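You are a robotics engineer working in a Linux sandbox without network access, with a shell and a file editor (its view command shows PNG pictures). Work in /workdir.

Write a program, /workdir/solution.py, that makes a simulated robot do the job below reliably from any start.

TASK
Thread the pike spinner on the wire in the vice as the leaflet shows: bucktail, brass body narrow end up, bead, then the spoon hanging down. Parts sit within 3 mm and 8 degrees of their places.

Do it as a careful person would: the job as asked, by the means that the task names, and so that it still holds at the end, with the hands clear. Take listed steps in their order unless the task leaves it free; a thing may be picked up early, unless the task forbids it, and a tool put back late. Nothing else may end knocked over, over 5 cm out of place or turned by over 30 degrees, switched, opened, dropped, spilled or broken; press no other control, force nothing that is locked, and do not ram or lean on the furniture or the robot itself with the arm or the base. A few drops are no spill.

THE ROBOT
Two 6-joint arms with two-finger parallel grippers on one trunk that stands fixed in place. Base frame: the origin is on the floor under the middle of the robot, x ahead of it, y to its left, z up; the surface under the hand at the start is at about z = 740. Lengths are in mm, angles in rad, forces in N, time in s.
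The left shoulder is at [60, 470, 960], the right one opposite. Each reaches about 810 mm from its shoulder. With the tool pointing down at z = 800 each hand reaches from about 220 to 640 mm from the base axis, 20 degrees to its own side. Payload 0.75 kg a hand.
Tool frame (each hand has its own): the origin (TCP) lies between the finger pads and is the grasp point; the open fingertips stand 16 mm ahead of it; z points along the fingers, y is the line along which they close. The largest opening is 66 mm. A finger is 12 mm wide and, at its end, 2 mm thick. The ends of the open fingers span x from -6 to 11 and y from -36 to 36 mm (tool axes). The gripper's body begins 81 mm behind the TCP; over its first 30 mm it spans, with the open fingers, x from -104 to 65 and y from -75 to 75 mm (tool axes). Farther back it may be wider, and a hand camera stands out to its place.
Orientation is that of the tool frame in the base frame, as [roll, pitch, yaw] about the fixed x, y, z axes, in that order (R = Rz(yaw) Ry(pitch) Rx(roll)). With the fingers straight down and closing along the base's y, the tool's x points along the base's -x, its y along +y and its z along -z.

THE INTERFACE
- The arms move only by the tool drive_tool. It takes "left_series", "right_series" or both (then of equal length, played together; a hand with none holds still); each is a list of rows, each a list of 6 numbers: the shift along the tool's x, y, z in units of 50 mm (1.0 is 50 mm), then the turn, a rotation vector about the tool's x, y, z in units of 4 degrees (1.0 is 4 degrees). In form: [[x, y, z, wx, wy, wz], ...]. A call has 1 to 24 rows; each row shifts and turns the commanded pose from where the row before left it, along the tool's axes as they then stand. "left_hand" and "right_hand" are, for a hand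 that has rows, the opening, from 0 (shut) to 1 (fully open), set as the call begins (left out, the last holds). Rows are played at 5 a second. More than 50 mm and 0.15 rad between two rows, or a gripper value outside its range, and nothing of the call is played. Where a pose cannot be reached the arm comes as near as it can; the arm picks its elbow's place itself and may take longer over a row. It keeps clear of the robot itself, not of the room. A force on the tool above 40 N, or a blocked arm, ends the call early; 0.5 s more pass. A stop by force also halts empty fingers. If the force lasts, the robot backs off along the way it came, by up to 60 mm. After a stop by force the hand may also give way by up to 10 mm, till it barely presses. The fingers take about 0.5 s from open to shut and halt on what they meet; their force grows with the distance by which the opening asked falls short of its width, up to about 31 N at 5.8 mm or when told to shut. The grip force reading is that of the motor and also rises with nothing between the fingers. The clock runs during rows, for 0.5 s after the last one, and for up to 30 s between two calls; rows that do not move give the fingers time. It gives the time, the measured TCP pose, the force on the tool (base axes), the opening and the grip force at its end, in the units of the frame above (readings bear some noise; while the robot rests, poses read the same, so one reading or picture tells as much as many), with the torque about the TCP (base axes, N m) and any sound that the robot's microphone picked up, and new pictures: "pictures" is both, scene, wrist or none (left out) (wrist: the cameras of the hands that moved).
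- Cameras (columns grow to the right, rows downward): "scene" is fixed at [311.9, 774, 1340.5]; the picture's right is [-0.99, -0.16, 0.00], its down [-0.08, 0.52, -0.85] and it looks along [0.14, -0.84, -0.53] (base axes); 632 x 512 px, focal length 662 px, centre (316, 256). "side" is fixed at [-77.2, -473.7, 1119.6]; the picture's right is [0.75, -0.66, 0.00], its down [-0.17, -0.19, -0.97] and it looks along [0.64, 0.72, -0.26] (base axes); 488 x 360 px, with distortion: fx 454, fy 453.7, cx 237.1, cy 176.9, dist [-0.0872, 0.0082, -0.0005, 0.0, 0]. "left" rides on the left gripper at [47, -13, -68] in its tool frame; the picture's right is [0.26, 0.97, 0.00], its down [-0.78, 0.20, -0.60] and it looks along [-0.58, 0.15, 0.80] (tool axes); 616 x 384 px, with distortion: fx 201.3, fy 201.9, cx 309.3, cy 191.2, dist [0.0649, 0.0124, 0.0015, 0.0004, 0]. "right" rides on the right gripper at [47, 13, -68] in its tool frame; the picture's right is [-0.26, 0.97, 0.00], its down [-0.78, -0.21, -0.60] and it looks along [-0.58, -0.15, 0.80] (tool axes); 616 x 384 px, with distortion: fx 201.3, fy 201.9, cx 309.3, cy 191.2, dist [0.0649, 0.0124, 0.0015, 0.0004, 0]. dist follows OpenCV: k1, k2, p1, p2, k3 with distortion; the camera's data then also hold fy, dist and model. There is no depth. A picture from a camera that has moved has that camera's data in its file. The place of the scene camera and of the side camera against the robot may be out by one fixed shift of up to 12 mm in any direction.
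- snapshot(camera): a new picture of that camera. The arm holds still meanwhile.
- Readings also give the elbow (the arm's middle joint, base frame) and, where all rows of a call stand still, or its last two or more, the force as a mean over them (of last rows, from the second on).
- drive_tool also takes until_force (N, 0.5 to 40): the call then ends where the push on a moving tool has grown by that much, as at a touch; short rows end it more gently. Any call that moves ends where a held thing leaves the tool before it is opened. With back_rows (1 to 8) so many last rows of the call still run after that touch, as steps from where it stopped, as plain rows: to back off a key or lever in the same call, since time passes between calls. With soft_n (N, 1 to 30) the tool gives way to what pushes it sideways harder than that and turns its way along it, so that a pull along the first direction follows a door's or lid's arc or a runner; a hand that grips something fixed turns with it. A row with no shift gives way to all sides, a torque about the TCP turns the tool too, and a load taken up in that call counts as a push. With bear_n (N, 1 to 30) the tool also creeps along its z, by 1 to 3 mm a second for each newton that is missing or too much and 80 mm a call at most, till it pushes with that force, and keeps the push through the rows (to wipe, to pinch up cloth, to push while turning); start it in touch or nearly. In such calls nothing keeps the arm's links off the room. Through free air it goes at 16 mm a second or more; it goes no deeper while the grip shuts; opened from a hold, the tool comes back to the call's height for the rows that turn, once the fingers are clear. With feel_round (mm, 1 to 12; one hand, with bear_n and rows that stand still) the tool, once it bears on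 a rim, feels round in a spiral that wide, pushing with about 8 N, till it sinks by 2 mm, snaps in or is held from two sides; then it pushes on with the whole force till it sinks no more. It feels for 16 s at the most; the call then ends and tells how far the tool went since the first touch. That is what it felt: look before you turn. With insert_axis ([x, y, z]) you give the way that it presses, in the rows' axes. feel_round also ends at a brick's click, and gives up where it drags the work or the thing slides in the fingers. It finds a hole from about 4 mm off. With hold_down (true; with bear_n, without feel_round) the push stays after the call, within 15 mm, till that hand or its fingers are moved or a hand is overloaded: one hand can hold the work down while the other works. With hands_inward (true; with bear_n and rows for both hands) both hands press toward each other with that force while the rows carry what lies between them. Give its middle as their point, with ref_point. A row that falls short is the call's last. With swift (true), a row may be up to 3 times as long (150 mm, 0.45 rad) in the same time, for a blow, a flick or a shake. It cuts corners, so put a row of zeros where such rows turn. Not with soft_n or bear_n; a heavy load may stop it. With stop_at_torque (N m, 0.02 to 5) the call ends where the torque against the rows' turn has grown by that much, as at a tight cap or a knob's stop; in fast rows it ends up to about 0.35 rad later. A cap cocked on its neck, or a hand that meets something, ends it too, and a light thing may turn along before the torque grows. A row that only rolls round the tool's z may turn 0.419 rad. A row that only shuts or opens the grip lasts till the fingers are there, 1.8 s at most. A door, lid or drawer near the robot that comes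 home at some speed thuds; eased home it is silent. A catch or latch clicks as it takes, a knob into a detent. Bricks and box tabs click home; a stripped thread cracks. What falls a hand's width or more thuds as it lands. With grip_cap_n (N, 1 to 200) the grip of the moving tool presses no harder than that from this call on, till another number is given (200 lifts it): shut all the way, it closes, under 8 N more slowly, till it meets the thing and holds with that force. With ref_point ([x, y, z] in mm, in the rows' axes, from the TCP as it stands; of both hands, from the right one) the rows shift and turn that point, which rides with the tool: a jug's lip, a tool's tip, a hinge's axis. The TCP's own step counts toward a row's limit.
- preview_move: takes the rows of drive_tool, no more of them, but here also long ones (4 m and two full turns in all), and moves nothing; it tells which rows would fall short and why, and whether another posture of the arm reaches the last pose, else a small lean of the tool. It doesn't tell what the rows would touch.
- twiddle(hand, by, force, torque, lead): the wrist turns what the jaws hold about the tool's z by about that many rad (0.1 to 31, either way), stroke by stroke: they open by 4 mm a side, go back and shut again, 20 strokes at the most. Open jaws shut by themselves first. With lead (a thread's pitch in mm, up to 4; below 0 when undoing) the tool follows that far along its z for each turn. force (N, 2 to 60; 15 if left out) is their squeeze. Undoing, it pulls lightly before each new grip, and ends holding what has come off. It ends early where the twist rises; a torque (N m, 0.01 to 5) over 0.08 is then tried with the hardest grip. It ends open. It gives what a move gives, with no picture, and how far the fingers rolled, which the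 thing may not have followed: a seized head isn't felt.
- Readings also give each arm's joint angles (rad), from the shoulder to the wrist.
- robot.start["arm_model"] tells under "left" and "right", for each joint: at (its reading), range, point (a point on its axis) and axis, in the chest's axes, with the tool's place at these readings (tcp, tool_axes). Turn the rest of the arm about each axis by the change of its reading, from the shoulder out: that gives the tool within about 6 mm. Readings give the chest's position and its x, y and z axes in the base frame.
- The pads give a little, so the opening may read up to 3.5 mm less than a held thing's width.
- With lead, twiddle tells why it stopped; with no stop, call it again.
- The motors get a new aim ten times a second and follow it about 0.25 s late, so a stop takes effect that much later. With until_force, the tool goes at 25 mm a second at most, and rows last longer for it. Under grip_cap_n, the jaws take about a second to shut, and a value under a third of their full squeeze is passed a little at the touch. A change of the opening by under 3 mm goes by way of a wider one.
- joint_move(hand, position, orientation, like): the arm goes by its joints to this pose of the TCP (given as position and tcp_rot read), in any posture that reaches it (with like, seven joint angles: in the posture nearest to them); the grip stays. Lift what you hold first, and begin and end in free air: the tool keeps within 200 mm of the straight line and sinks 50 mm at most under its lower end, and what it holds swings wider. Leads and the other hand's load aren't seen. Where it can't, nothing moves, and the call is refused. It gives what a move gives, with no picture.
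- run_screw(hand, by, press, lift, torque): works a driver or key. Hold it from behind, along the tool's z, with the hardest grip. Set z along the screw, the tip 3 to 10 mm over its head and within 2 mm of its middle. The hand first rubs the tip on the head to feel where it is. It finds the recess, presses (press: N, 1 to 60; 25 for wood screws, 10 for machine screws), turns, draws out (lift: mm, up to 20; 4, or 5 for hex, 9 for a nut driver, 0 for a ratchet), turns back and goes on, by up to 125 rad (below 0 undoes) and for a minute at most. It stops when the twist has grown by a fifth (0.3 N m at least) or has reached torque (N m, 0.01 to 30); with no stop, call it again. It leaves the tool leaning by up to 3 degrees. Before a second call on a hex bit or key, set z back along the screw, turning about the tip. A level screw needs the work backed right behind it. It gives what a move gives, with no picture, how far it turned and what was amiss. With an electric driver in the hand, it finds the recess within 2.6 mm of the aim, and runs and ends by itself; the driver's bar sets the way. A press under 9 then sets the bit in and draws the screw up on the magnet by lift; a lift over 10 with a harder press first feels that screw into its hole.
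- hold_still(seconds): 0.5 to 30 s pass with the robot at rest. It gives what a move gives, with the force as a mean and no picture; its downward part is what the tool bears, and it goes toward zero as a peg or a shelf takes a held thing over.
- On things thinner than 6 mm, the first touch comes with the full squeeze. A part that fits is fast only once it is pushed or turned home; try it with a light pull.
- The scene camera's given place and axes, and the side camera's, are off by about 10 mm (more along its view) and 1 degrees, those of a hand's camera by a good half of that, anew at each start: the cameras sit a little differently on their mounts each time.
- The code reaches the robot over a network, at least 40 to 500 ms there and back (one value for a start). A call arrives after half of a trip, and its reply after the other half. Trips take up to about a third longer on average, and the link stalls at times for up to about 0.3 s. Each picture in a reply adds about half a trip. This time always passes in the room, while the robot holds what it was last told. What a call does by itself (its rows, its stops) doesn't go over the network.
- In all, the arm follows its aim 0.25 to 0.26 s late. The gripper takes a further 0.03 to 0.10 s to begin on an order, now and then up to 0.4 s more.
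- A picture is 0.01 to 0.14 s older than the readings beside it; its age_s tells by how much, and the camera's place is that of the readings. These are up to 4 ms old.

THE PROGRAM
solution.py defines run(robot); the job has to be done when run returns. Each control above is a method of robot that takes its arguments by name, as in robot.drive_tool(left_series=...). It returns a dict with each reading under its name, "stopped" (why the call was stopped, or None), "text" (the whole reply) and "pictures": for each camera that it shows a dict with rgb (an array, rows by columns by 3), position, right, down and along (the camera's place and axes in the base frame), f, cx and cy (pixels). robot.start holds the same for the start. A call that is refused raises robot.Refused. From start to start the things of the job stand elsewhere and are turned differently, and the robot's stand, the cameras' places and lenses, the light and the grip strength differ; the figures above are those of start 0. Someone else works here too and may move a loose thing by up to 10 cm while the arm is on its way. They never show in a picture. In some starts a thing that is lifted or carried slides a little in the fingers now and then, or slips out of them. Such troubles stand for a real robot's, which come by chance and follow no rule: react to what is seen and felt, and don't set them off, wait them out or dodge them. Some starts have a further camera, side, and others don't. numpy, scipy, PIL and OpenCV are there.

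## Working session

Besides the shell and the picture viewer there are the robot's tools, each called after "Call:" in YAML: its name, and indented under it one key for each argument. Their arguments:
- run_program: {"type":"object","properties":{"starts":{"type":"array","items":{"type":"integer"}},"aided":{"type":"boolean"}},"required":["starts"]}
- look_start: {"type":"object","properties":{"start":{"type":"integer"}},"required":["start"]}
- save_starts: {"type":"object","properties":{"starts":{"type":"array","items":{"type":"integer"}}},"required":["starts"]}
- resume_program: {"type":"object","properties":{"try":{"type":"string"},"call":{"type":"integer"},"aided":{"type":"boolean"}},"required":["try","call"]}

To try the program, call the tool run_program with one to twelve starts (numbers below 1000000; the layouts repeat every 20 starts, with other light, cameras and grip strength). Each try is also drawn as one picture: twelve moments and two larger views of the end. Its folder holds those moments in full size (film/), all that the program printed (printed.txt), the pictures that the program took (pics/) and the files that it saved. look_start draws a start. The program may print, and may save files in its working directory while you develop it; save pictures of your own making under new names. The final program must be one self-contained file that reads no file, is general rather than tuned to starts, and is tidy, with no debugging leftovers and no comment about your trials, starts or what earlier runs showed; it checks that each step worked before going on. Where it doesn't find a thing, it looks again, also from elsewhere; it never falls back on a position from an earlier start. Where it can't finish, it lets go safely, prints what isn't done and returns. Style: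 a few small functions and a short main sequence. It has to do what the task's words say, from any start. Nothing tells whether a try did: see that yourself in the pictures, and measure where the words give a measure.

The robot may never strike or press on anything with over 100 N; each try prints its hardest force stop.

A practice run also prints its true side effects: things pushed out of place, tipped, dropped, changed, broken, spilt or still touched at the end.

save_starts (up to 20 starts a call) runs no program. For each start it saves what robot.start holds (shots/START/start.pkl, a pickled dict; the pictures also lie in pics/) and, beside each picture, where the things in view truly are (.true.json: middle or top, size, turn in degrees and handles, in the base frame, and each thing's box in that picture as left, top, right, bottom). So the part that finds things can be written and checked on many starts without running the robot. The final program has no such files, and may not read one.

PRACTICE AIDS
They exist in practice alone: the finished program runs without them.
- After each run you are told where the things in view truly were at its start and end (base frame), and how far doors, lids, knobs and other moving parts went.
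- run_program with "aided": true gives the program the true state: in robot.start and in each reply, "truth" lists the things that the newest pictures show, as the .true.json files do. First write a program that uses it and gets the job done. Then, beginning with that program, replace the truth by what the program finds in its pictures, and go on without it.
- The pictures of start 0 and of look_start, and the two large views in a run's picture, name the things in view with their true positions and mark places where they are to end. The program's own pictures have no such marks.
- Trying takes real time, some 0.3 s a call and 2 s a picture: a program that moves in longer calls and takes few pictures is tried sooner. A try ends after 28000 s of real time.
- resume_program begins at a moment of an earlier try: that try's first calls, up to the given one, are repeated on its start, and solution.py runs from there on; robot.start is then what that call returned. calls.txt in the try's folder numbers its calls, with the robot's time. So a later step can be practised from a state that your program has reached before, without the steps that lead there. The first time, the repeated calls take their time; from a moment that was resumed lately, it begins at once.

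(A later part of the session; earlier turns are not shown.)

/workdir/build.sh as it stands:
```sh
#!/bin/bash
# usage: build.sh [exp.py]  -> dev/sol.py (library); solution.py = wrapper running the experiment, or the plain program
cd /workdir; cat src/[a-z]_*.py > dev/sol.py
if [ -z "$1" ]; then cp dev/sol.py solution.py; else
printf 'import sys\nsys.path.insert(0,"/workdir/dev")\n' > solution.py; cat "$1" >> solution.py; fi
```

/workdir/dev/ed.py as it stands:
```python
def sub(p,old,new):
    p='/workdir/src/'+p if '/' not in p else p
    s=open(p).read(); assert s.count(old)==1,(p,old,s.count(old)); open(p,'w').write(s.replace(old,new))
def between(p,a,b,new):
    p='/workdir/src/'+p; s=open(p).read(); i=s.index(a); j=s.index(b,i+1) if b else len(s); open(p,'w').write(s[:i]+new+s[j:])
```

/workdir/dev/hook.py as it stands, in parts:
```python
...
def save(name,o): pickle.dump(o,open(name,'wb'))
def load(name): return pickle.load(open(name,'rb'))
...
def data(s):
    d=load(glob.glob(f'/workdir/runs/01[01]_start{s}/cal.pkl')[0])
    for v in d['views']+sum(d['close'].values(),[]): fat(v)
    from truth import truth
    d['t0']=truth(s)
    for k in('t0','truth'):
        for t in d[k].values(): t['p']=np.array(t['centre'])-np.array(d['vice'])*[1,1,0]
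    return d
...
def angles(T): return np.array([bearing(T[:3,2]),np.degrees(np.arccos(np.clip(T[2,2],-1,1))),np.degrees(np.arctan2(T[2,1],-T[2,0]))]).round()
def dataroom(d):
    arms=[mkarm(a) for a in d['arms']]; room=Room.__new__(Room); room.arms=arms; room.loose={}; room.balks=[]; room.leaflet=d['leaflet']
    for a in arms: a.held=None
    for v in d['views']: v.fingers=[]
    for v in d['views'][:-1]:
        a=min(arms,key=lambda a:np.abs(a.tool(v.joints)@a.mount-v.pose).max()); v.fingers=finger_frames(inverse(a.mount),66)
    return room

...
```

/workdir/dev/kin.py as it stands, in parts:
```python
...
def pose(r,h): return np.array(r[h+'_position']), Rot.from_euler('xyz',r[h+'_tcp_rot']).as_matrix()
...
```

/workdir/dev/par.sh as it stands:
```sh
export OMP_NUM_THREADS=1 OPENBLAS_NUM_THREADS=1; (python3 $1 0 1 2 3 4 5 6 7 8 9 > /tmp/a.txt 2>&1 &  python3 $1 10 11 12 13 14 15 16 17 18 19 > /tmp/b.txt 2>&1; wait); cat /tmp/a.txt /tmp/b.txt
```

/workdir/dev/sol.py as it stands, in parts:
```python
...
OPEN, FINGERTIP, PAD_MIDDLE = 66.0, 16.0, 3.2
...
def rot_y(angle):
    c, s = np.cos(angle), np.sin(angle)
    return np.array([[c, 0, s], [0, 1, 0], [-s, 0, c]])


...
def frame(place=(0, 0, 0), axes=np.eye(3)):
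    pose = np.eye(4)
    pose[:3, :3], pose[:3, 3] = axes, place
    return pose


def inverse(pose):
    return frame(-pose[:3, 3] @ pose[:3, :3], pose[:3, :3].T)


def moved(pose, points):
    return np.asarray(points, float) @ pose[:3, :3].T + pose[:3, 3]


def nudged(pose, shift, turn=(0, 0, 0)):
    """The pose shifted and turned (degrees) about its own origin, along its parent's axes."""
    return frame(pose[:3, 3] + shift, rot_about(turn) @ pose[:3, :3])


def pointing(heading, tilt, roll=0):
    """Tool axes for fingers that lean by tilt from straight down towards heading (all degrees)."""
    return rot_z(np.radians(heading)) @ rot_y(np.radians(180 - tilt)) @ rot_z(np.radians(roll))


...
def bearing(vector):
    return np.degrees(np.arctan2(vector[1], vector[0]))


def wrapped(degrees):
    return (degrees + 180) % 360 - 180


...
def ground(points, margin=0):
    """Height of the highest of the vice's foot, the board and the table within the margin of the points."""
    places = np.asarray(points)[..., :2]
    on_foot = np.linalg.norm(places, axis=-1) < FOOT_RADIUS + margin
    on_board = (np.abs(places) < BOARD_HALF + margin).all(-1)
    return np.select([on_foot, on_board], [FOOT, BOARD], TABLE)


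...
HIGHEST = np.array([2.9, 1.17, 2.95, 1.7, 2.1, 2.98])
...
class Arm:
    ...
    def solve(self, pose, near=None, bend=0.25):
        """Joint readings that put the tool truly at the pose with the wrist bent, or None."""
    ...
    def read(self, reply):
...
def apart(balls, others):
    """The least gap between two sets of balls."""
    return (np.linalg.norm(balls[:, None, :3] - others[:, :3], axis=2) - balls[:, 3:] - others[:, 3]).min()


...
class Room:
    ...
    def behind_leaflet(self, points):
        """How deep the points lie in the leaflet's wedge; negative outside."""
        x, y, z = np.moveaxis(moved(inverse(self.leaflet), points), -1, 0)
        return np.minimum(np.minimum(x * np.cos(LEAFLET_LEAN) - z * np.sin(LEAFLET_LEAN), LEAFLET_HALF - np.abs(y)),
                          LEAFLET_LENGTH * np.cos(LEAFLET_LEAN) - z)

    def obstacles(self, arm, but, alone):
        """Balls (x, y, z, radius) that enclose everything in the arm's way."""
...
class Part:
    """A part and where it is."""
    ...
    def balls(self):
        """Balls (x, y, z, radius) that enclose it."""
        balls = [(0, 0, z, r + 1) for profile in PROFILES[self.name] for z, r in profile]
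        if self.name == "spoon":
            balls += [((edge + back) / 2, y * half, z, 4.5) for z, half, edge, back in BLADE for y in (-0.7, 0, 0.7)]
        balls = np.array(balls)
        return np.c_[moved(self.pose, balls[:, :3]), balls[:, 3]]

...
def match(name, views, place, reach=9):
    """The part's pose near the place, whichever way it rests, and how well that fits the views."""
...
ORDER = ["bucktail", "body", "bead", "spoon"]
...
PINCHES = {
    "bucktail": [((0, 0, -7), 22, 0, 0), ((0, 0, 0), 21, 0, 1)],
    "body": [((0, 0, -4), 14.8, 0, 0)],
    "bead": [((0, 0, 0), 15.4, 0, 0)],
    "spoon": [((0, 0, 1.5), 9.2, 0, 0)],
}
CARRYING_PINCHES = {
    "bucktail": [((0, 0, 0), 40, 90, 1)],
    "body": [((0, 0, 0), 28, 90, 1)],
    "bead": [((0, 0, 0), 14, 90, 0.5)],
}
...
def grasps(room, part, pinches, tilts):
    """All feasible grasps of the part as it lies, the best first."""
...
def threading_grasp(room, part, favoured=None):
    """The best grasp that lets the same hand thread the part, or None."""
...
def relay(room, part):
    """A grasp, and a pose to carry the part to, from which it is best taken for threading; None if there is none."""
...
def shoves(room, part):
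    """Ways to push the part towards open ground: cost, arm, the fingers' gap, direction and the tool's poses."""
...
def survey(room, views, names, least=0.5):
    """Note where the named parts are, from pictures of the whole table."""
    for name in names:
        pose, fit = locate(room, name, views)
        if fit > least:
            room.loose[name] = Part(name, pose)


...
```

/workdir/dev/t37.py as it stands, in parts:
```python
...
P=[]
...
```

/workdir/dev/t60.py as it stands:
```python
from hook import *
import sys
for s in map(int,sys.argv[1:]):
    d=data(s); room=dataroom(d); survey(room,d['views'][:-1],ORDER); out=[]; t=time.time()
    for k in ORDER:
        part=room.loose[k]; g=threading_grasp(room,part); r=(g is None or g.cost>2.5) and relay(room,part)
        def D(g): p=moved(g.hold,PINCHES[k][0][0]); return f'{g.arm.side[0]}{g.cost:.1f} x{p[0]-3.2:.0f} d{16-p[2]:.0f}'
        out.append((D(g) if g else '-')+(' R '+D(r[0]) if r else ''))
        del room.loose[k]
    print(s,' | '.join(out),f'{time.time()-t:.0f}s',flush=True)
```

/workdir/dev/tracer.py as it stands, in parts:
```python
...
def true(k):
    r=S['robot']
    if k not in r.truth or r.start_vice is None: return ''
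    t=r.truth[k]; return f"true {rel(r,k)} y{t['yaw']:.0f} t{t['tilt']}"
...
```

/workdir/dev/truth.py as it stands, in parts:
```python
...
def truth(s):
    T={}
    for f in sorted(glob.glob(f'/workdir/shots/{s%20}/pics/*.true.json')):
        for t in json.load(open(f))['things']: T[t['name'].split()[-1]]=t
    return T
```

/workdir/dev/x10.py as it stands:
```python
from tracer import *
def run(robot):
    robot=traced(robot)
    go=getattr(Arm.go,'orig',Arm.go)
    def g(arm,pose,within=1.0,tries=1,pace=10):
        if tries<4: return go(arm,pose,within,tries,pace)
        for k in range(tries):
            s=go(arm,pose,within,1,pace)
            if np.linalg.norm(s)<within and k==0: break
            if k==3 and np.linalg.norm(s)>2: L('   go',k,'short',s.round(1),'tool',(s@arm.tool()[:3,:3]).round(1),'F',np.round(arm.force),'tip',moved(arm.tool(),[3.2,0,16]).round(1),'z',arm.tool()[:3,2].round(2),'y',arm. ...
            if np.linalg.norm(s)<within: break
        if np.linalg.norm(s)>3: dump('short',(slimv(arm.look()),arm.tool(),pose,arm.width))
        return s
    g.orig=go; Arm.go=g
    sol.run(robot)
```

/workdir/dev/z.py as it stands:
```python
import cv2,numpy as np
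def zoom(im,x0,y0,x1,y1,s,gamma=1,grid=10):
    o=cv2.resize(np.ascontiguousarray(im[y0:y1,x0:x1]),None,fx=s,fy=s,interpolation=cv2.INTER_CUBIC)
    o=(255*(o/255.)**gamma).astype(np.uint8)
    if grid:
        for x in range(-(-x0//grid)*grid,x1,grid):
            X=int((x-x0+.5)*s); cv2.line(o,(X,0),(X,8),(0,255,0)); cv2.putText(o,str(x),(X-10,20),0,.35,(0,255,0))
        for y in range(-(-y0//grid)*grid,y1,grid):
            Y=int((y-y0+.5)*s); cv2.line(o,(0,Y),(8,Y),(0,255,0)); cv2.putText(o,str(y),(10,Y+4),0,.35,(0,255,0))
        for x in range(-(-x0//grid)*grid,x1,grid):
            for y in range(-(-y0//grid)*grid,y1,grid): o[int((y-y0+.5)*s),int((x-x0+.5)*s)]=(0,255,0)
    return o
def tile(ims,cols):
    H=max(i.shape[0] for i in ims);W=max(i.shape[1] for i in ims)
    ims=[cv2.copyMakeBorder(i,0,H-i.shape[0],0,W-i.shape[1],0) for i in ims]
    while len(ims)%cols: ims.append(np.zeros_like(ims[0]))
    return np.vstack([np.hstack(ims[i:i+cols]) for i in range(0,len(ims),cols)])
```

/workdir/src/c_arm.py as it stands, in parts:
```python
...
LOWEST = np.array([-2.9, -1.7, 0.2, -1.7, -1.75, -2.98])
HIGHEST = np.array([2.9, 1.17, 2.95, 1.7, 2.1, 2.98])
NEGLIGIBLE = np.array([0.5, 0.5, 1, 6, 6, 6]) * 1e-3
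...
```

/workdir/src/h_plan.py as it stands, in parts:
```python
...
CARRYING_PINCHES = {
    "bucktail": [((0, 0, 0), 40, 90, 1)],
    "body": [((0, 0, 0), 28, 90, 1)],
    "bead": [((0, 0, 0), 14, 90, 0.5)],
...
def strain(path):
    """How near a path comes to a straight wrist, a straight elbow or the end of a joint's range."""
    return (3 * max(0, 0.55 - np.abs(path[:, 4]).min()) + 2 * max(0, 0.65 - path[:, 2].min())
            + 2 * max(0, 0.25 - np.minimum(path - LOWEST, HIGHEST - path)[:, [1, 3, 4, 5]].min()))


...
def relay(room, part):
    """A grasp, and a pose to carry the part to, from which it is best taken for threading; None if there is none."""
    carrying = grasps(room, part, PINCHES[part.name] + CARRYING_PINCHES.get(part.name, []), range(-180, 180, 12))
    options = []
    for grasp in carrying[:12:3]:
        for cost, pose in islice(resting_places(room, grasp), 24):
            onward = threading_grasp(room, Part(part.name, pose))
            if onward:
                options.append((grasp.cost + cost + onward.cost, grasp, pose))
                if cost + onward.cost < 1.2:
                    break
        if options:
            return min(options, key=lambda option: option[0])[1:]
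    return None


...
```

```bash
cd /workdir && python3 - <<'E'
import json,glob
for s in range(20):
    f=glob.glob(f'shots/{s}/**/*scene.true.json',recursive=True)
    if not f: print(s,'none'); continue
    d=json.load(open(f[0]))
    things=d if isinstance(d,list) else d.get('things',d)
    print(s,[(t['name'][:14],[round(v) for v in t.get('middle',t.get('top',[0,0,0]))],t.get('turn')) for t in things] if s else things)
E
```

```text
0 [{'name': 'yellow bucktail', 'centre': [379.0, 71.0, 760.0], 'size': [22.0, 21.0, 40.0], 'yaw': -82.0, 'tilt': 0, 'foot_top_z': [740.0, 780.0], 'box': [345, 347, 363, 378]}, {'name': 'brass spinner body', 'centre': [423.0, -58.0, 764.0], 'size': [15.0, 14.0, 28.0], 'yaw': 108.0, 'tilt': 0, 'foot_top_z': [750.0, 778.0], 'box': [330, 294, 340, 312]}, {'name': 'red bead', 'centre': [569.0, 209.0, 757.0], 'size': [16.0, 15.0, 14.0], 'yaw': 145.0, 'tilt': 0, 'foot_top_z': [750.0, 764.0], 'box': [179, 414, 192, 427]}, {'name': 'spinner spoon', 'centre': [436.0, -15.0, 758.0], 'size': [23.0, 26.0, 55.0], 'yaw': 155.0, 'tilt': 107, 'foot_top_z': [737.0, 780.0], 'box': [302, 317, 342, 329]}, {'name': 'spinner vice', 'centre': [520.0, 50.0, 846.0], 'size': [90.0, 90.0, 192.0], 'yaw': -90.0, 'tilt': 0, 'foot_top_z': [750.0, 942.0], 'box': [223, 269, 288, 368]}, {'name': 'spinner board', 'centre': [520.0, 50.0, 779.0], 'size': [420.0, 220.0, 78.0], 'yaw': -90.0, 'tilt': 0, 'foot_top_z': [740.0, 818.0], 'box': [122, 255, 351, 478]}]
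1 [('yellow bucktai', [0, 0, 0], None), ('brass spinner ', [0, 0, 0], None), ('red bead', [0, 0, 0], None), ('spinner spoon', [0, 0, 0], None), ('spinner vice', [0, 0, 0], None), ('spinner board', [0, 0, 0], None), ('pike spinner l', [0, 0, 0], None)]
2 [('yellow bucktai', [0, 0, 0], None), ('brass spinner ', [0, 0, 0], None), ('red bead', [0, 0, 0], None), ('spinner spoon', [0, 0, 0], None), ('spinner vice', [0, 0, 0], None), ('spinner board', [0, 0, 0], None)]
3 [('yellow bucktai', [0, 0, 0], None), ('brass spinner ', [0, 0, 0], None), ('red bead', [0, 0, 0], None), ('spinner spoon', [0, 0, 0], None), ('spinner vice', [0, 0, 0], None), ('spinner board', [0, 0, 0], None)]
4 [('yellow bucktai', [0, 0, 0], None), ('brass spinner ', [0, 0, 0], None), ('red bead', [0, 0, 0], None), ('spinner spoon', [0, 0, 0], None), ('spinner vice', [0, 0, 0], None), ('spinner board', [0, 0, 0], None), ('pike spinner l', [0, 0, 0], None)]
5 [('yellow bucktai', [0, 0, 0], None), ('brass spinner ', [0, 0, 0], None), ('red bead', [0, 0, 0], None), ('spinner spoon', [0, 0, 0], None), ('spinner vice', [0, 0, 0], None), ('spinner board', [0, 0, 0], None), ('pike spinner l', [0, 0, 0], None)]
6 [('yellow bucktai', [0, 0, 0], None), ('brass spinner ', [0, 0, 0], None), ('red bead', [0, 0, 0], None), ('spinner spoon', [0, 0, 0], None), ('spinner vice', [0, 0, 0], None), ('spinner board', [0, 0, 0], None)]
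7 [('yellow bucktai', [0, 0, 0], None), ('brass spinner ', [0, 0, 0], None), ('red bead', [0, 0, 0], None), ('spinner spoon', [0, 0, 0], None), ('spinner vice', [0, 0, 0], None), ('spinner board', [0, 0, 0], None)]
8 [('yellow bucktai', [0, 0, 0], None), ('brass spinner ', [0, 0, 0], None), ('red bead', [0, 0, 0], None), ('spinner spoon', [0, 0, 0], None), ('spinner vice', [0, 0, 0], None), ('spinner board', [0, 0, 0], None)]
9 [('yellow bucktai', [0, 0, 0], None), ('brass spinner ', [0, 0, 0], None), ('red bead', [0, 0, 0], None), ('spinner spoon', [0, 0, 0], None), ('spinner vice', [0, 0, 0], None), ('spinner board', [0, 0, 0], None)]
10 [('yellow bucktai', [0, 0, 0], None), ('brass spinner ', [0, 0, 0], None), ('red bead', [0, 0, 0], None), ('spinner spoon', [0, 0, 0], None), ('spinner vice', [0, 0, 0], None), ('spinner board', [0, 0, 0], None)]
11 [('yellow bucktai', [0, 0, 0], None), ('brass spinner ', [0, 0, 0], None), ('red bead', [0, 0, 0], None), ('spinner spoon', [0, 0, 0], None), ('spinner vice', [0, 0, 0], None), ('spinner board', [0, 0, 0], None), ('pike spinner l', [0, 0, 0], None)]
12 [('yellow bucktai', [0, 0, 0], None), ('brass spinner ', [0, 0, 0], None), ('red bead', [0, 0, 0], None), ('spinner spoon', [0, 0, 0], None), ('spinner vice', [0, 0, 0], None), ('spinner board', [0, 0, 0], None)]
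13 [('yellow bucktai', [0, 0, 0], None), ('brass spinner ', [0, 0, 0], None), ('red bead', [0, 0, 0], None), ('spinner spoon', [0, 0, 0], None), ('spinner vice', [0, 0, 0], None), ('spinner board', [0, 0, 0], None)]
14 [('yellow bucktai', [0, 0, 0], None), ('brass spinner ', [0, 0, 0], None), ('red bead', [0, 0, 0], None), ('spinner spoon', [0, 0, 0], None), ('spinner vice', [0, 0, 0], None), ('spinner board', [0, 0, 0], None)]
15 [('yellow bucktai', [0, 0, 0], None), ('brass spinner ', [0, 0, 0], None), ('red bead', [0, 0, 0], None), ('spinner spoon', [0, 0, 0], None), ('spinner vice', [0, 0, 0], None), ('spinner board', [0, 0, 0], None)]
16 [('yellow bucktai', [0, 0, 0], None), ('brass spinner ', [0, 0, 0], None), ('red bead', [0, 0, 0], None), ('spinner spoon', [0, 0, 0], None), ('spinner vice', [0, 0, 0], None), ('spinner board', [0, 0, 0], None)]
17 [('yellow bucktai', [0, 0, 0], None), ('brass spinner ', [0, 0, 0], None), ('red bead', [0, 0, 0], None), ('spinner spoon', [0, 0, 0], None), ('spinner vice', [0, 0, 0], None), ('spinner board', [0, 0, 0], None)]
18 [('yellow bucktai', [0, 0, 0], None), ('brass spinner ', [0, 0, 0], None), ('red bead', [0, 0, 0], None), ('spinner spoon', [0, 0, 0], None), ('spinner vice', [0, 0, 0], None), ('spinner board', [0, 0, 0], None)]
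19 [('yellow bucktai', [0, 0, 0], None), ('brass spinner ', [0, 0, 0], None), ('red bead', [0, 0, 0], None), ('spinner spoon', [0, 0, 0], None), ('spinner vice', [0, 0, 0], None), ('spinner board', [0, 0, 0], None)]
```

```bash
cd /workdir/dev && cat truth.py; cat > t62.py <<'E'
from hook import *
import sys
d=data(7); room=dataroom(d); print(d['t0']['body'], d['leaflet'][:3,3], bearing(d['leaflet'][:3,0]))
for a in room.arms: print(a.side, moved(a.base,a.shoulder))
def D(g): p=moved(g.hold,g.point); return f'{g.arm.side[0]}{g.cost:.1f} x{p[0]-3.2:.0f} d{16-p[2]:.0f}'
for tilt in (0,180):
    part=Part('body',frame((81,-129,764),rot_y(np.radians(tilt)))); room.loose={'body':part}; t=time.time()
    g=threading_grasp(room,part); r=(g is None or g.cost>2.5) and relay(room,part)
    c=grasps(room, part, PINCHES[part.name] + CARRYING_PINCHES.get(part.name, []), range(-180, 180, 12))
    print(tilt,(D(g) if g else '-')+(' R '+D(r[0]) if r else ''),len(c),len(list(shoves(room,part))),f'{time.time()-t:.0f}s',flush=True)
E
python3 t62.py; for s in $(seq 0 19); do python3 -c "
from truth import truth
t=truth($s); print($s, t['vice']['centre'][:2], [(k,t[k]['tilt'],[round(a-b) for a,b in zip(t[k]['centre'],t['vice']['centre'][:2])]) for k in ('bucktail','body','bead','spoon') if k in t], t.get('leaflet',{}).get('centre'))"; done
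```

```text
import json,glob,numpy as np
def truth(s):
    T={}
    for f in sorted(glob.glob(f'/workdir/shots/{s%20}/pics/*.true.json')):
        for t in json.load(open(f))['things']: T[t['name'].split()[-1]]=t
    return T
{'name': 'brass spinner body', 'centre': [536.0, -30.0, 764.0], 'size': [15.0, 14.0, 28.0], 'yaw': 12.0, 'tilt': 0, 'foot_top_z': [750.0, 778.0], 'box': [227, 206, 232, 216], 'p': array([  16., -180.,  764.])} [154. -24. 740.] -2.5
left [-468.13  319.26  959.05]
right [-465.27 -615.22  948.69]
0 - 0 0 1s
180 - R l1.5 x1 d5 1 0 4s
0 [520.0, 50.0] [('bucktail', 0, [-141, 21]), ('body', 0, [-97, -108]), ('bead', 0, [49, 159]), ('spoon', 107, [-84, -65])] None
1 [520.0, 150.0] [('bucktail', 0, [36, -79]), ('body', 0, [-8, 118]), ('bead', 0, [-25, -257]), ('spoon', 107, [-56, -195])] [780.0, 161.0, 873.0]
2 [520.0, 50.0] [('bucktail', 0, [44, 96]), ('body', 0, [32, -202]), ('bead', 0, [-59, 148]), ('spoon', 107, [-82, -159])] None
3 [520.0, -50.0] [('bucktail', 0, [-91, -51]), ('body', 0, [-90, -100]), ('bead', 0, [91, 205]), ('spoon', 63, [-142, -8])] None
4 [520.0, 50.0] [('bucktail', 0, [12, 251]), ('body', 0, [101, 22]), ('bead', 0, [-63, -203]), ('spoon', 107, [-73, 38])] [765.0, 32.0, 873.0]
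5 [520.0, -50.0] [('bucktail', 0, [2, 204]), ('body', 93, [13, -235]), ('bead', 0, [23, -151]), ('spoon', 62, [-153, 13])] [771.0, -68.0, 873.0]
6 [520.0, 150.0] [('bucktail', 0, [-98, 89]), ('body', 0, [-100, 181]), ('bead', 0, [-137, -191]), ('spoon', 107, [70, 63])] None
7 [520.0, 150.0] [('bucktail', 0, [-24, 155]), ('body', 0, [16, -180]), ('bead', 0, [-83, 124]), ('spoon', 62, [-67, -263])] None
8 [570.0, 100.0] [('bucktail', 0, [-140, 69]), ('body', 0, [-12, 102]), ('bead', 0, [-138, -174]), ('spoon', 107, [60, 175])] None
9 [520.0, 50.0] [('bucktail', 0, [-106, -74]), ('body', 0, [-22, -157]), ('bead', 0, [-119, -119]), ('spoon', 107, [-49, 141])] None
10 [520.0, 50.0] [('bucktail', 0, [-97, -84]), ('body', 93, [148, 109]), ('bead', 0, [27, 231]), ('spoon', 107, [-83, -41])] None
11 [520.0, 150.0] [('bucktail', 0, [-145, -98]), ('body', 0, [-95, 72]), ('bead', 0, [-92, -74]), ('spoon', 62, [-144, -185])] [774.0, 159.0, 873.0]
12 [520.0, -50.0] [('bucktail', 0, [-143, 33]), ('body', 0, [-34, 155]), ('bead', 0, [-95, -41]), ('spoon', 107, [-65, 107])] None
13 [570.0, 0.0] [('bucktail', 0, [-56, -72]), ('body', 0, [-29, 218]), ('bead', 0, [-118, 23]), ('spoon', 62, [-82, -251])] None
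14 [520.0, 50.0] [('bucktail', 0, [-19, 151]), ('body', 0, [-145, 28]), ('bead', 0, [90, 10]), ('spoon', 50, [-104, -22])] None
15 [520.0, 50.0] [('bucktail', 0, [-43, 96]), ('body', 0, [-77, 196]), ('bead', 0, [-104, -21]), ('spoon', 107, [29, 83])] None
16 [570.0, 0.0] [('bucktail', 93, [-65, 261]), ('body', 0, [5, 116]), ('bead', 0, [19, -218]), ('spoon', 57, [-113, -145])] None
17 [620.0, 50.0] [('bucktail', 0, [-54, 176]), ('body', 0, [-60, 108]), ('bead', 0, [-120, -71]), ('spoon', 107, [-130, -202])] None
18 [520.0, -50.0] [('bucktail', 102, [138, -125]), ('body', 0, [-7, -204]), ('bead', 97, [-22, 233]), ('spoon', 107, [24, -155])] None
19 [520.0, 150.0] [('bucktail', 0, [-106, 3]), ('body', 0, [-69, -208]), ('bead', 0, [72, 168]), ('spoon', 63, [-133, -175])] None
```

```bash
cd /workdir/dev && python3 - <<'E'
import pickle
d=pickle.load(open('/workdir/shots/7/start.pkl','rb'))
for j in d['arm_model']['right'] if isinstance(d['arm_model']['right'],list) else d['arm_model']['right'].items(): print(j)
E
cat > t63.py <<'E'
from hook import *
import sys
d=data(7); room=dataroom(d)
for a in room.arms: print(a.side,a.offsets)
part=Part('body',frame((81,-129,764))); room.loose={'body':part}
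sol.HIGHEST[1]=2; 
for arm in room.arms:
  gauge=room.gauge(arm,14.8+9,but=['body'],alone=True,stroke=9)
  for z in (-4,4,9):
    res=[]
    for tilt,spin in product(range(20,100,5),range(0,360,5)):
        axes=pointing(spin,tilt); hold=inverse(frame(np.array([0,0,z])-axes@[PAD_MIDDLE,0,FINGERTIP-4],axes))
        q=arm.solve(part.pose@inverse(hold),bend=0)
        if q is not None: res.append((q[1],gauge(q),tilt,wrapped(spin),q[4],q[3],q[2]))
    res=np.array(sorted(res)); print(arm.side,z); print(res[res[:,1]>0][:6])
E
python3 t63.py
```

```text
('at', [0.94911, 0.49288, 0.0, 1.19939, 0.0, 1.47236, 0.94265])
('range', [[-3.05433, 3.05433], [-1.81514, 1.22173], [0.0, 0.0], [0.03491, 3.10669], [-3.05433, 3.05433], [-1.8326, 2.19911], [-3.05433, 3.05433]])
('point', [[60.0, -470.0, -48.1], [60.0, -470.0, 0.0], [60.0, -470.0, 0.0], [173.2, -311.9, 236.1], [288.8, -150.6, 211.9], [346.7, -69.9, 199.7], [345.2, -71.8, 95.0]])
('axis', [[0.0, 0.0, 1.0], [-0.8129, 0.5824, 0.0], [0.0, 0.0, 0.0], [-0.8129, 0.5824, 0.0], [0.5781, 0.8069, -0.1212], [-0.8129, 0.5824, 0.0], [-0.0134, -0.0188, -0.9997]])
('slides', [False, False, False, False, False, False, False])
('tcp', [344.0, -73.6, 0.1])
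('tool_axes', [[-0.9999, -0.0056, 0.0127], [-0.0058, 0.9998, -0.0187], [-0.0126, -0.0188, -0.9997]])
left [ 0.03  0.   -0.    0.02 -0.03  0.01]
right [-0.09 -0.   -0.03  0.03  0.02 -0.08]
left -4
[[  1.13   1.23  40.   -35.     0.53  -0.16   0.82]
 [  1.14   0.66  45.   -20.     0.54  -0.67   0.84]
 [  1.17   3.43  45.   -15.     0.63  -0.72   0.78]
 [  1.18   3.54  40.   -20.     0.68  -0.48   0.71]
 [  1.2    3.21  35.   -35.     0.73  -0.11   0.64]
 [  1.21   3.69  35.   -30.     0.76  -0.2    0.62]]
left 4
[[  1.11   0.97  40.   -35.     0.55  -0.16   0.82]
 [  1.12   3.52  45.   -20.     0.55  -0.66   0.85]
 [  1.15   9.89  45.   -15.     0.64  -0.71   0.78]
 [  1.17   5.01  40.   -20.     0.69  -0.47   0.71]
 [  1.17   2.38  50.   -10.     0.66  -0.94   0.8 ]
 [  1.18   3.21  35.   -35.     0.74  -0.11   0.65]]
left 9
[[  1.09   0.28  50.   -20.     0.46  -0.92   0.95]
 [  1.1    1.31  40.   -35.     0.55  -0.16   0.83]
 [  1.11   3.52  45.   -20.     0.56  -0.65   0.85]
 [  1.12   3.53  50.   -15.     0.56  -0.94   0.89]
 [  1.14  13.42  45.   -15.     0.65  -0.7    0.79]
 [  1.16   6.44  40.   -20.     0.7   -0.47   0.72]]
right -4
[[ 1.16  0.02 55.   50.    0.2   0.75  0.91]
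 [ 1.17  1.17 55.   55.    0.28  0.9   0.88]
 [ 1.18  0.02 50.   50.    0.33  0.39  0.81]
 [ 1.2   3.38 50.   55.    0.39  0.55  0.77]
 [ 1.2   1.17 55.   60.    0.38  0.95  0.82]
 [ 1.22  3.43 45.   35.    0.48 -0.24  0.68]]
right 4
[[ 1.13  0.02 60.   50.    0.14  1.47  0.99]
 [ 1.14  0.02 55.   50.    0.2   0.72  0.92]
 [ 1.15  1.21 60.   55.    0.24  1.38  0.96]
 [ 1.15  8.17 55.   55.    0.29  0.88  0.88]
 [ 1.16  0.02 50.   50.    0.34  0.38  0.82]
 [ 1.17  1.21 60.   60.    0.35  1.31  0.91]]
right 9
[[ 1.12  0.02 60.   50.    0.14  1.43  1.  ]
 [ 1.13  0.02 55.   50.    0.21  0.7   0.92]
 [ 1.13  6.21 60.   55.    0.25  1.36  0.96]
 [ 1.14  8.17 55.   55.    0.29  0.86  0.89]
 [ 1.15  2.88 50.   35.    0.33 -0.37  0.83]
 [ 1.15  0.02 50.   50.    0.34  0.37  0.82]]
```

```bash
cd /workdir/dev && cat > t64.py <<'E'
import glob,re,numpy as np
from truth import truth
n=0;seen=set()
for f in sorted(glob.glob('/workdir/runs/*/log.txt')):
    s=int(re.search(r'start(\d+)',f).group(1)); T=truth(s); v=np.array(T['vice']['centre'])*[1,1,0]
    txt=open(f).read().splitlines()
    if not any('survey' in l for l in txt[:3]): continue
    seen.add(s); picked=set(); rep=set()
    for l in txt:
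        m=re.match(r'\d+ pick (\w+)',l)
        if m: picked.add(m.group(1)); cur=m.group(1)
        m=re.match(r'(\d+) match (\w+) .*true \[([^\]]*)\] y(\S+) t(\S+)',l)
        if m:
            k=m.group(2); p=np.array(m.group(3).split(),float); p0=np.array(T[k]['centre'])-v
            if k not in rep and np.linalg.norm(p-p0)>12:
                rep.add(k); P=p+v
                print(f[14:28],k,'picked' if k in picked else '      ',p0,'->',p,'t',T[k]['tilt'],m.group(5),'d',round(np.linalg.norm(p-p0)),'sh',round(min(np.hypot(P[0]-60,P[1]-y) for y in(470,-470))))
print(len(seen))
E
python3 t64.py
```

```text
026_start0/log bucktail picked [-141.   21.  760.] -> [-72. 118. 770.] t 0 0 d 119 sh 492
026_start18/lo bucktail picked [ 138. -125.  749.] -> [-70. 124. 759.] t 102 102 d 325 sh 556
027_start21/lo bead picked [ -25. -257.  747.] -> [ -73. -117.  757.] t 0 0 d 148 sh 584
027_start21/lo spoon picked [ -56. -195.  758.] -> [-79. -79. 758.] t 107 107 d 118 sh 552
027_start25/lo spoon picked [-153.   13.  744.] -> [ -74. -125.  754.] t 62 62 d 159 sh 486
027_start27/lo body picked [  16. -180.  764.] -> [ -76. -117.  764.] t 0 0 d 112 sh 582
027_start30/lo bucktail        [-97. -84. 770.] -> [ -11. -101.  770.] t 0 0 d 88 sh 614
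027_start30/lo body picked [148. 109. 747.] -> [-73. 118. 757.] t 93 93 d 221 sh 491
027_start30/lo spoon picked [-83. -41. 758.] -> [-80. -74. 758.] t 107 107 d 33 sh 586
029_start31/lo bucktail        [-145.  -98.  760.] -> [-137.  -27.  760.] t 0 0 d 71 sh 474
029_start31/lo spoon picked [-144. -185.  744.] -> [ -67. -119.  754.] t 62 62 d 102 sh 589
029_start32/lo spoon picked [-65. 107. 758.] -> [-69.  88. 754.] t 107 63 d 20 sh 583
029_start34/lo body picked [-145.   28.  754.] -> [ -71. -117.  764.] t 0 0 d 163 sh 560
029_start34/lo bead picked [ 90.  10. 757.] -> [ -61. -126.  757.] t 0 0 d 203 sh 561
035_start34/lo bead        [ 90.  10. 757.] -> [ 55.  56. 757.] t 0 0 d 58 sh 631
035_start35/lo bucktail picked [-43.  96. 771.] -> [ -79. -119.  770.] t 0 0 d 218 sh 553
035_start38/lo bucktail picked [ 138. -125.  749.] -> [-74. 121. 760.] t 102 93 d 325 sh 555
035_start39/lo body picked [ -69. -208.  764.] -> [-148. -245.  747.] t 0 93 d 89 sh 488
035_start40/lo body        [ -97. -108.  764.] -> [ -62. -158.  757.] t 0 93 d 61 sh 538
035_start41/lo bead picked [ -25. -257.  747.] -> [ -73. -119.  757.] t 0 0 d 146 sh 585
035_start41/lo spoon picked [ -56. -195.  758.] -> [-79. -77. 758.] t 107 107 d 120 sh 550
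035_start42/lo bucktail        [ 44.  96. 770.] -> [ 66.  45. 770.] t 0 0 d 56 sh 646
035_start42/lo bead picked [-59. 148. 757.] -> [-71. 118. 757.] t 0 0 d 32 sh 492
035_start42/lo spoon picked [ -82. -159.  758.] -> [ -88. -172.  758.] t 107 107 d 14 sh 509
035_start43/lo spoon picked [-142.   -8.  744.] -> [ -80. -118.  754.] t 63 63 d 127 sh 485
035_start52/lo spoon        [-65. 107. 758.] -> [-61. 122. 758.] t 107 107 d 16 sh 564
039_start35/lo bucktail picked [-43.  96. 771.] -> [ -72. -123.  770.] t 0 0 d 221 sh 555
039_start35/lo spoon picked [ 29.  83. 758.] -> [-66.  40. 758.] t 107 107 d 104 sh 547
039_start43/lo bucktail        [-91. -51. 770.] -> [-43. -84. 770.] t 0 0 d 58 sh 536
039_start43/lo spoon picked [-142.   -8.  744.] -> [-76. -68. 754.] t 63 63 d 90 sh 521
039_start44/lo spoon picked [-73.  38. 758.] -> [-24.  11. 771.] t 107 107 d 57 sh 598
039_start55/lo bucktail picked [-43.  96. 771.] -> [ -69. -124.  770.] t 0 0 d 222 sh 557
039_start63/lo body        [ -90. -100.  764.] -> [ -47. -189.  764.] t 0 0 d 99 sh 473
039_start75/lo bucktail picked [-43.  96. 771.] -> [ -70. -125.  770.] t 0 0 d 223 sh 555
041_start35/lo spoon        [ 29.  83. 758.] -> [-39.  23. 771.] t 107 106 d 92 sh 579
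042_start44/lo spoon        [-73.  38. 758.] -> [-25.  57. 758.] t 107 107 d 52 sh 567
043_start48/lo bead        [-138. -174.  747.] -> [-147. -101.  747.] t 0 0 d 74 sh 593
043_start49/lo body        [ -22. -157.  764.] -> [  71. -134.  764.] t 0 0 d 96 sh 656
043_start50/lo body picked [148. 109. 747.] -> [-70. 115. 757.] t 93 93 d 218 sh 495
043_start50/lo bead        [ 27. 231. 747.] -> [-37. 280. 747.] t 0 0 d 81 sh 446
043_start50/lo spoon picked [-83. -41. 758.] -> [-151.   -5.  748.] t 107 107 d 78 sh 525
043_start56/lo bead picked [  19. -218.  747.] -> [-72. -75. 757.] t 0 0 d 170 sh 590
043_start57/lo bucktail picked [-54. 176. 770.] -> [-71. -75. 770.] t 0 0 d 252 sh 661
043_start58/lo bucktail picked [ 138. -125.  749.] -> [-69. 124. 760.] t 102 93 d 324 sh 557
043_start59/lo bead        [ 72. 168. 757.] -> [ 34.  87. 757.] t 0 0 d 89 sh 546
043_start72/lo spoon        [-65. 107. 758.] -> [-60. 122. 758.] t 107 107 d 16 sh 564
044_start57/lo bucktail        [-54. 176. 770.] -> [  3.  98. 770.] t 0 0 d 97 sh 649
044_start57/lo bead picked [-120.  -71.  747.] -> [-70. -71. 757.] t 0 0 d 51 sh 665
044_start61/lo bead picked [ -25. -257.  747.] -> [ -72. -116.  757.] t 0 0 d 149 sh 584
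044_start61/lo spoon picked [ -56. -195.  758.] -> [-76. -82. 758.] t 107 107 d 115 sh 556
044_start62/lo bucktail        [ 44.  96. 770.] -> [ -9. 130. 770.] t 0 0 d 63 sh 536
044_start65/lo body picked [  13. -235.  747.] -> [ -20. -229.  747.] t 93 93 d 34 sh 480
044_start66/lo spoon picked [ 70.  63. 758.] -> [ 88.  56. 758.] t 107 107 d 19 sh 608
044_start67/lo body picked [  16. -180.  764.] -> [ -78. -118.  764.] t 0 0 d 113 sh 581
044_start68/lo bucktail        [-140.   69.  760.] -> [-202.   78.  760.] t 0 0 d 63 sh 424
044_start68/lo body picked [-12. 102. 764.] -> [-43. 108. 757.] t 0 93 d 32 sh 535
044_start70/lo body picked [148. 109. 747.] -> [-71. 118. 757.] t 93 93 d 219 sh 492
044_start71/lo bucktail        [-145.  -98.  760.] -> [-170.  -55.  760.] t 0 0 d 50 sh 474
047_start116/l bead picked [  19. -218.  747.] -> [-75. -74. 757.] t 0 0 d 172 sh 588
047_start120/l bucktail        [-141.   21.  760.] -> [-185.   64.  760.] t 0 0 d 62 sh 450
047_start122/l bucktail        [ 44.  96. 770.] -> [ 74. 143. 770.] t 0 0 d 56 sh 602
048_start126/l spoon picked [ 70.  63. 758.] -> [-75. 112. 758.] t 107 107 d 153 sh 438
048_start130/l body picked [148. 109. 747.] -> [-71. 116. 757.] t 93 93 d 219 sh 494
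048_start130/l spoon picked [-83. -41. 758.] -> [-80. -74. 758.] t 107 107 d 33 sh 586
048_start132/l spoon        [-65. 107. 758.] -> [-61. 122. 758.] t 107 107 d 16 sh 564
048_start137/l bucktail picked [-54. 176. 770.] -> [-72. -75. 770.] t 0 0 d 252 sh 660
048_start138/l bucktail picked [ 138. -125.  749.] -> [-72. 120. 760.] t 102 93 d 323 sh 557
048_start138/l bead picked [-22. 233. 748.] -> [-132.  370.  748.] t 97 83 d 176 sh 361
048_start156/l spoon picked [-113. -145.  751.] -> [-128. -107.  748.] t 57 107 d 41 sh 527
70
```

```bash
cd /workdir/dev && cat > t65.py <<'E'
from hook import *
import sys,os
N=int(os.environ.get('N',6))
def D(g): p=moved(g.hold,g.point); return f'{g.arm.side[0]}{g.cost:.1f} x{p[0]-3.2:.0f} d{16-p[2]:.0f}'
for s in map(int,sys.argv[1:]):
    d=data(s); room=dataroom(d)
    f=f'/tmp/loose{s}.pkl'
    if os.path.exists(f): room.loose=load(f)
    else: survey(room,d['views'][:-1],ORDER); save(f,room.loose)
    full=dict(room.loose); rng=np.random.default_rng(s)
    for i,k in enumerate(ORDER):
        n=0
        for _ in range(200):
            if n>=N: break
            a,r=rng.uniform(0,2*np.pi),rng.uniform(50,100)
            part=Part(k,nudged(full[k].pose,[r*np.cos(a),r*np.sin(a),0])); b=part.balls()
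            room.loose={j:full[j] for j in ORDER[i+1:]}
            g0=ground(full[k].balls()[:,:3].mean(0))
            if np.ptp(np.r_[ground(b[:,:3],6),ground(b[:,:3],-4),g0])>0 or apart(b,room.obstacles(None,[k],True))<8 or room.behind_leaflet(b[:,:3]).max()>-12: continue
            sh=min(np.linalg.norm((moved(arm.base,arm.shoulder)-part.pose[:3,3])[:2]) for arm in room.arms)
            if sh>740: continue
            n+=1; room.loose[k]=part
            if sh<560 and os.environ.get('FAR'): continue
            g=threading_grasp(room,part); r=g is None and relay(room,part); p=not(g or r) and len(list(shoves(room,part)))
            print(s,k,part.pose[:3,3].round(),f'tilt{angles(part.pose)[1]:.0f} sh{sh:.0f}','G '+D(g) if g else 'R '+D(r[0]) if r else f'S {p}' if p else 'NONE',flush=True)
E
time bash par.sh t65.py > /tmp/mc.txt; wc -l /tmp/mc.txt; grep -c ' G ' /tmp/mc.txt; grep -c ' R ' /tmp/mc.txt; grep -E ' S |NONE|Error' /tmp/mc.txt
```

```text
474 /tmp/mc.txt
431
30
0 spoon [ -32. -106.  756.] tilt108 sh608 S 79
1 bead [ -90. -320.  747.] tilt0 sh472 S 633
1 bead [ -99. -320.  747.] tilt0 sh465 S 635
1 bead [ -85. -330.  747.] tilt0 sh470 S 630
1 bead [ -79. -292.  747.] tilt0 sh498 S 586
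2 spoon [ -63. -127.  760.] tilt106 sh554 S 52
4 body [ 74. -26. 764.] tilt0 sh695 NONE
7 body [ -16. -142.  764.] tilt0 sh646 NONE
10 body [135.  23. 747.] tilt93 sh720 NONE
10 body [132.  47. 747.] tilt93 sh705 NONE
12 spoon [ 17.  56. 757.] tilt107 sh668 S 30
14 bead [104. -49. 757.] tilt0 sh728 NONE
15 spoon [102.  72. 759.] tilt108 sh661 S 24
real	8m55.362s
user	17m5.552s
sys	0m1.199s
```

```bash
cd /workdir/dev && cat > t66.py <<'E'
from hook import *
import sys,os
def D(g): p=moved(g.hold,g.point); return f'{g.arm.side[0]}{g.cost:.1f} w{g.width} x{p[0]-3.2:.0f} d{16-p[2]:.0f}'
exec(os.environ.get('X',''))
C=[(7,'body',(81,-129)),(4,'body',(74,-26)),(7,'body',(-16,-142)),(10,'body',(135,23)),(10,'body',(132,47)),(14,'bead',(104,-49)),(1,'bead',(-90,-320)),(0,'spoon',(-32,-106)),(2,'spoon',(-63,-127)),(12,'spoon',(17,56)),(15,'spoon',(102,72))]
for s,k,xy in C:
    d=data(s); room=dataroom(d); full=load(f'/tmp/loose{s}.pkl'); t=time.time()
    part=Part(k,frame([*xy,full[k].pose[2,3]],full[k].pose[:3,:3])); room.loose={j:full[j] for j in ORDER[ORDER.index(k)+1:]}; room.loose[k]=part
    g=threading_grasp(room,part); r=g is None and relay(room,part); p=not(g or r) and len(list(shoves(room,part)))
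    c=grasps(room, part, PINCHES[part.name] + CARRYING_PINCHES.get(part.name, []), range(-180, 180, 12))
    print(s,k,part.pose[:3,3].round(),'G '+D(g) if g else 'R '+D(r[0])+str(r[1][:2,3].round()) if r else f'S {p}' if p else 'NONE',len(c),f'{time.time()-t:.0f}s',flush=True)
E
export OMP_NUM_THREADS=1 OPENBLAS_NUM_THREADS=1
(X="sol.HIGHEST[1]=1.2" python3 t66.py > /tmp/a.txt & X="sol.HIGHEST[1]=1.2; CARRYING_PINCHES['body'].append(((0,0,6),12.8,0,1))" python3 t66.py > /tmp/b.txt; wait); cat /tmp/a.txt; echo; cat /tmp/b.txt
```

```text
7 body [  81. -129.  764.] NONE 0 3s
4 body [ 74. -26. 764.] NONE 0 4s
7 body [ -16. -142.  764.] NONE 0 10s
10 body [135.  23. 747.] NONE 0 1s
10 body [132.  47. 747.] NONE 0 2s
14 bead [104. -49. 757.] NONE 0 2s
1 bead [ -90. -320.  747.] S 633 380 27s
0 spoon [ -32. -106.  756.] S 80 0 7s
2 spoon [ -63. -127.  760.] S 57 0 7s
12 spoon [ 17.  56. 757.] S 30 0 6s
15 spoon [102.  72. 759.] S 30 0 2s

7 body [  81. -129.  764.] R l2.1 w12.8 x1 d6[ -72. -120.] 3 4s
4 body [ 74. -26. 764.] R r4.6 w12.8 x-3 d2[ -72. -120.] 1 4s
7 body [ -16. -142.  764.] NONE 0 19s
10 body [135.  23. 747.] NONE 0 2s
10 body [132.  47. 747.] NONE 0 2s
14 bead [104. -49. 757.] NONE 0 2s
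1 bead [ -90. -320.  747.] S 633 380 26s
0 spoon [ -32. -106.  756.] S 80 0 6s
2 spoon [ -63. -127.  760.] S 57 0 6s
12 spoon [ 17.  56. 757.] S 30 0 5s
15 spoon [102.  72. 759.] S 30 0 1s
```

```bash
cd /workdir/dev && python3 - <<'E'
from ed import *
sub('h_plan.py','''    "body": [((0, 0, 0), 28, 90, 1)],''','''    "body": [((0, 0, 0), 28, 90, 1), ((0, 0, 6), 12.8, 0, 1.5)],''')
sub('h_plan.py','''    "bucktail": [((0, 0, 0), 40, 90, 1)],''','''    "bucktail": [((0, 0, 0), 40, 90, 1), ((0, 0, 14), 11.2, 0, 2.5)],''')
sub('h_plan.py','for grasp in carrying[:12:3]:','for grasp in carrying[:12:3] + carrying[12::len(carrying) // 12 + 1]:')
E
cd .. && ./build.sh dev/x10.py; cd dev; export OMP_NUM_THREADS=1 OPENBLAS_NUM_THREADS=1
(X="sol.HIGHEST[1]=1.17" python3 t66.py > /tmp/a.txt & X="sol.HIGHEST[1]=1.19" python3 t66.py > /tmp/b.txt; wait); cat /tmp/a.txt; echo; cat /tmp/b.txt
```

```text
7 body [  81. -129.  764.] R l2.7 w12.8 x1 d6[ -72. -120.] 1 3s
4 body [ 74. -26. 764.] NONE 0 3s
7 body [ -16. -142.  764.] NONE 0 14s
10 body [135.  23. 747.] NONE 0 1s
10 body [132.  47. 747.] NONE 0 2s
14 bead [104. -49. 757.] NONE 0 1s
1 bead [ -90. -320.  747.] R r0.3 w15.4 x-1 d5[ -72. -120.] 378 22s
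0 spoon [ -32. -106.  756.] S 79 0 6s
2 spoon [ -63. -127.  760.] S 52 0 5s
12 spoon [ 17.  56. 757.] S 30 0 4s
15 spoon [102.  72. 759.] S 26 0 1s

7 body [  81. -129.  764.] R l2.6 w12.8 x1 d6[ -72. -120.] 2 3s
4 body [ 74. -26. 764.] NONE 0 3s
7 body [ -16. -142.  764.] NONE 0 16s
10 body [135.  23. 747.] NONE 0 1s
10 body [132.  47. 747.] NONE 0 2s
14 bead [104. -49. 757.] NONE 0 2s
1 bead [ -90. -320.  747.] R r0.3 w15.4 x-1 d5[ -72. -120.] 380 21s
0 spoon [ -32. -106.  756.] S 80 0 6s
2 spoon [ -63. -127.  760.] S 57 0 6s
12 spoon [ 17.  56. 757.] S 30 0 4s
15 spoon [102.  72. 759.] S 28 0 1s
```

```bash
cd /workdir/dev && python3 - <<'E'
from ed import *
sub('h_plan.py','((0, 0, 6), 12.8, 0, 1.5)','((0, 0, 6), 14, 0, 1.5)')
sub('h_plan.py','''    "bucktail": [((0, 0, 0), 40, 90, 1), ((0, 0, 14), 11.2, 0, 2.5)],''','''    "bucktail": [((0, 0, 0), 40, 90, 1)],''')
sub('h_plan.py','''    return (3 * max(0, 0.55 - np.abs(path[:, 4]).min()) + 2 * max(0, 0.65 - path[:, 2].min())
            + 2 * max(0, 0.25 - np.minimum(path - LOWEST, HIGHEST - path)[:, [1, 3, 4, 5]].min()))''','''    to_spare = np.minimum(path - LOWEST, HIGHEST - path)[:, [1, 3, 4, 5]].min()
    return (3 * max(0, 0.55 - np.abs(path[:, 4]).min()) + 2 * max(0, 0.65 - path[:, 2].min())
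            + 2 * max(0, 0.25 - to_spare) + 15 * max(0, 0.06 - to_spare))''')
sub('c_arm.py','HIGHEST = np.array([2.9, 1.17,','HIGHEST = np.array([2.9, 1.2,')
E
export OMP_NUM_THREADS=1 OPENBLAS_NUM_THREADS=1; bash par.sh t60.py > /tmp/old.txt; cd .. && ./build.sh dev/x10.py; cd dev;  bash par.sh t60.py > /tmp/new.txt; diff /tmp/old.txt /tmp/new.txt | grep '^[<>]' | sort -k2,2n -s
```

```text
< 0 l0.6 x0 d8 | r0.3 x1 d6 | l0.9 x1 d5 | r3.4 x0 d4 R r0.2 x1 d6 10s
> 0 l0.6 x0 d8 | r0.3 x1 d6 | l0.9 x1 d5 | r3.3 x0 d4 R r0.2 x1 d6 9s
< 1 l1.7 x-0 d8 | l0.7 x0 d8 | - R r0.0 x-0 d6 | - R r0.1 x-1 d6 13s
> 1 l1.6 x-0 d8 | l0.7 x0 d8 | - R r0.0 x-0 d6 | - R r0.0 x-0 d6 19s
< 2 l0.5 x0 d8 | r0.3 x-0 d8 | l0.7 x1 d5 | r0.1 x-0 d6 3s
> 2 l0.5 x0 d8 | r0.3 x-0 d8 | l0.7 x1 d5 | r0.1 x-0 d6 6s
< 3 r0.5 x0 d8 | r0.4 x1 d6 | l0.8 x1 d5 | r0.3 x0 d6 10s
> 3 r0.5 x0 d8 | r0.4 x1 d6 | l0.8 x1 d5 | r0.3 x0 d6 11s
< 4 l0.6 x-0 d8 | l1.0 x0 d8 | r0.6 x1 d5 | l0.4 x-0 d6 4s
> 4 l0.6 x-0 d8 | l1.0 x0 d8 | r0.6 x1 d5 | l0.4 x-0 d6 6s
< 5 l0.6 x-0 d8 | r0.0 x0 d6 | r0.9 x1 d5 | l0.8 x0 d6 7s
> 5 l0.6 x-0 d8 | r0.0 x0 d6 | r0.9 x1 d5 | l0.7 x0 d6 9s
< 6 l0.8 x0 d8 | l0.7 x0 d8 | l1.3 x1 d5 | l4.0 x-3 d3 R l0.5 x0 d6 7s
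> 6 l0.8 x0 d8 | l0.7 x0 d8 | l1.3 x1 d5 | l3.7 x0 d6 R l0.4 x0 d6 13s
< 7 l0.7 x-0 d8 | - R r0.1 x-1 d6 | l0.9 x1 d5 | r1.9 x0 d6 7s
> 7 l0.7 x-0 d8 | - R r0.1 x-1 d6 | l0.9 x1 d5 | r2.5 x2 d6 R r1.0 x-0 d5 20s
< 8 l0.5 x0 d8 | l0.4 x1 d6 | l0.9 x1 d5 | l2.8 x-0 d4 R l0.1 x1 d6 5s
> 8 l0.5 x0 d8 | l0.4 x1 d6 | l0.8 x1 d5 | l2.7 x-0 d4 R l0.0 x1 d6 10s
< 9 r0.6 x-0 d8 | r0.5 x1 d6 | r2.0 x2 d2 | l0.0 x-0 d6 10s
> 9 r0.6 x-0 d8 | r0.4 x1 d6 | r2.0 x2 d2 | l0.0 x-0 d6 17s
< 10 r0.4 x-0 d8 | - R l0.4 x1 d6 | l0.7 x1 d5 | r3.0 x0 d5 R r0.0 x1 d6 13s
> 10 r0.4 x-0 d8 | - R l0.4 x1 d6 | l0.7 x1 d5 | r2.9 x0 d5 R r0.0 x-1 d6 16s
< 11 l0.8 x0 d8 | l0.7 x0 d8 | l0.9 x1 d5 | l0.2 x0 d6 5s
> 11 l0.8 x0 d8 | l0.7 x0 d8 | l0.9 x1 d5 | l0.1 x0 d6 12s
< 12 l0.6 x-0 d8 | l0.3 x1 d6 | r0.7 x1 d5 | - 7s
> 12 l0.5 x-0 d8 | l0.3 x1 d6 | r0.7 x1 d5 | - 13s
< 13 r0.5 x-0 d8 | l0.8 x1 d4 | l1.3 x2 d3 | r1.4 x-0 d5 10s
> 13 r0.4 x-0 d8 | l0.8 x1 d4 | l1.3 x2 d3 | r1.4 x-0 d5 22s
< 14 l0.7 x0 d8 | r0.4 x0 d8 | l1.6 x1 d4 | l0.5 x1 d5 4s
> 14 l0.7 x0 d8 | r0.3 x0 d8 | l1.5 x1 d4 | l0.5 x1 d5 10s
< 15 l0.6 x0 d8 | l0.4 x1 d6 | r0.8 x1 d4 | l0.7 x-0 d6 3s
> 15 l0.6 x0 d8 | l0.4 x1 d6 | r0.8 x1 d4 | l0.9 x-0 d6 9s
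< 16 l0.2 x0 d8 | l0.2 x1 d6 | r1.3 x1 d4 | r1.6 x-0 d4 8s
> 16 l0.2 x0 d8 | l0.2 x1 d6 | r1.3 x1 d4 | r1.6 x-0 d4 12s
< 17 l0.7 x-0 d8 | l0.5 x0 d8 | l1.4 x1 d4 | r0.9 x-0 d6 4s
> 17 l0.6 x-0 d8 | l0.4 x-0 d8 | l1.3 x1 d4 | r0.9 x-0 d6 9s
< 18 - R r0.2 x0 d8 | r0.6 x1 d6 | l0.5 x1 d5 | r0.8 x-0 d6 7s
> 18 - R r0.2 x0 d8 | r0.6 x1 d6 | l0.5 x1 d5 | r0.8 x-0 d6 12s
< 19 l0.7 x-0 d8 | l0.9 x0 d8 | l0.9 x1 d5 | l0.7 x-0 d6 6s
> 19 l0.7 x-0 d8 | l0.8 x0 d8 | l0.9 x1 d5 | l0.7 x-0 d6 10s
```

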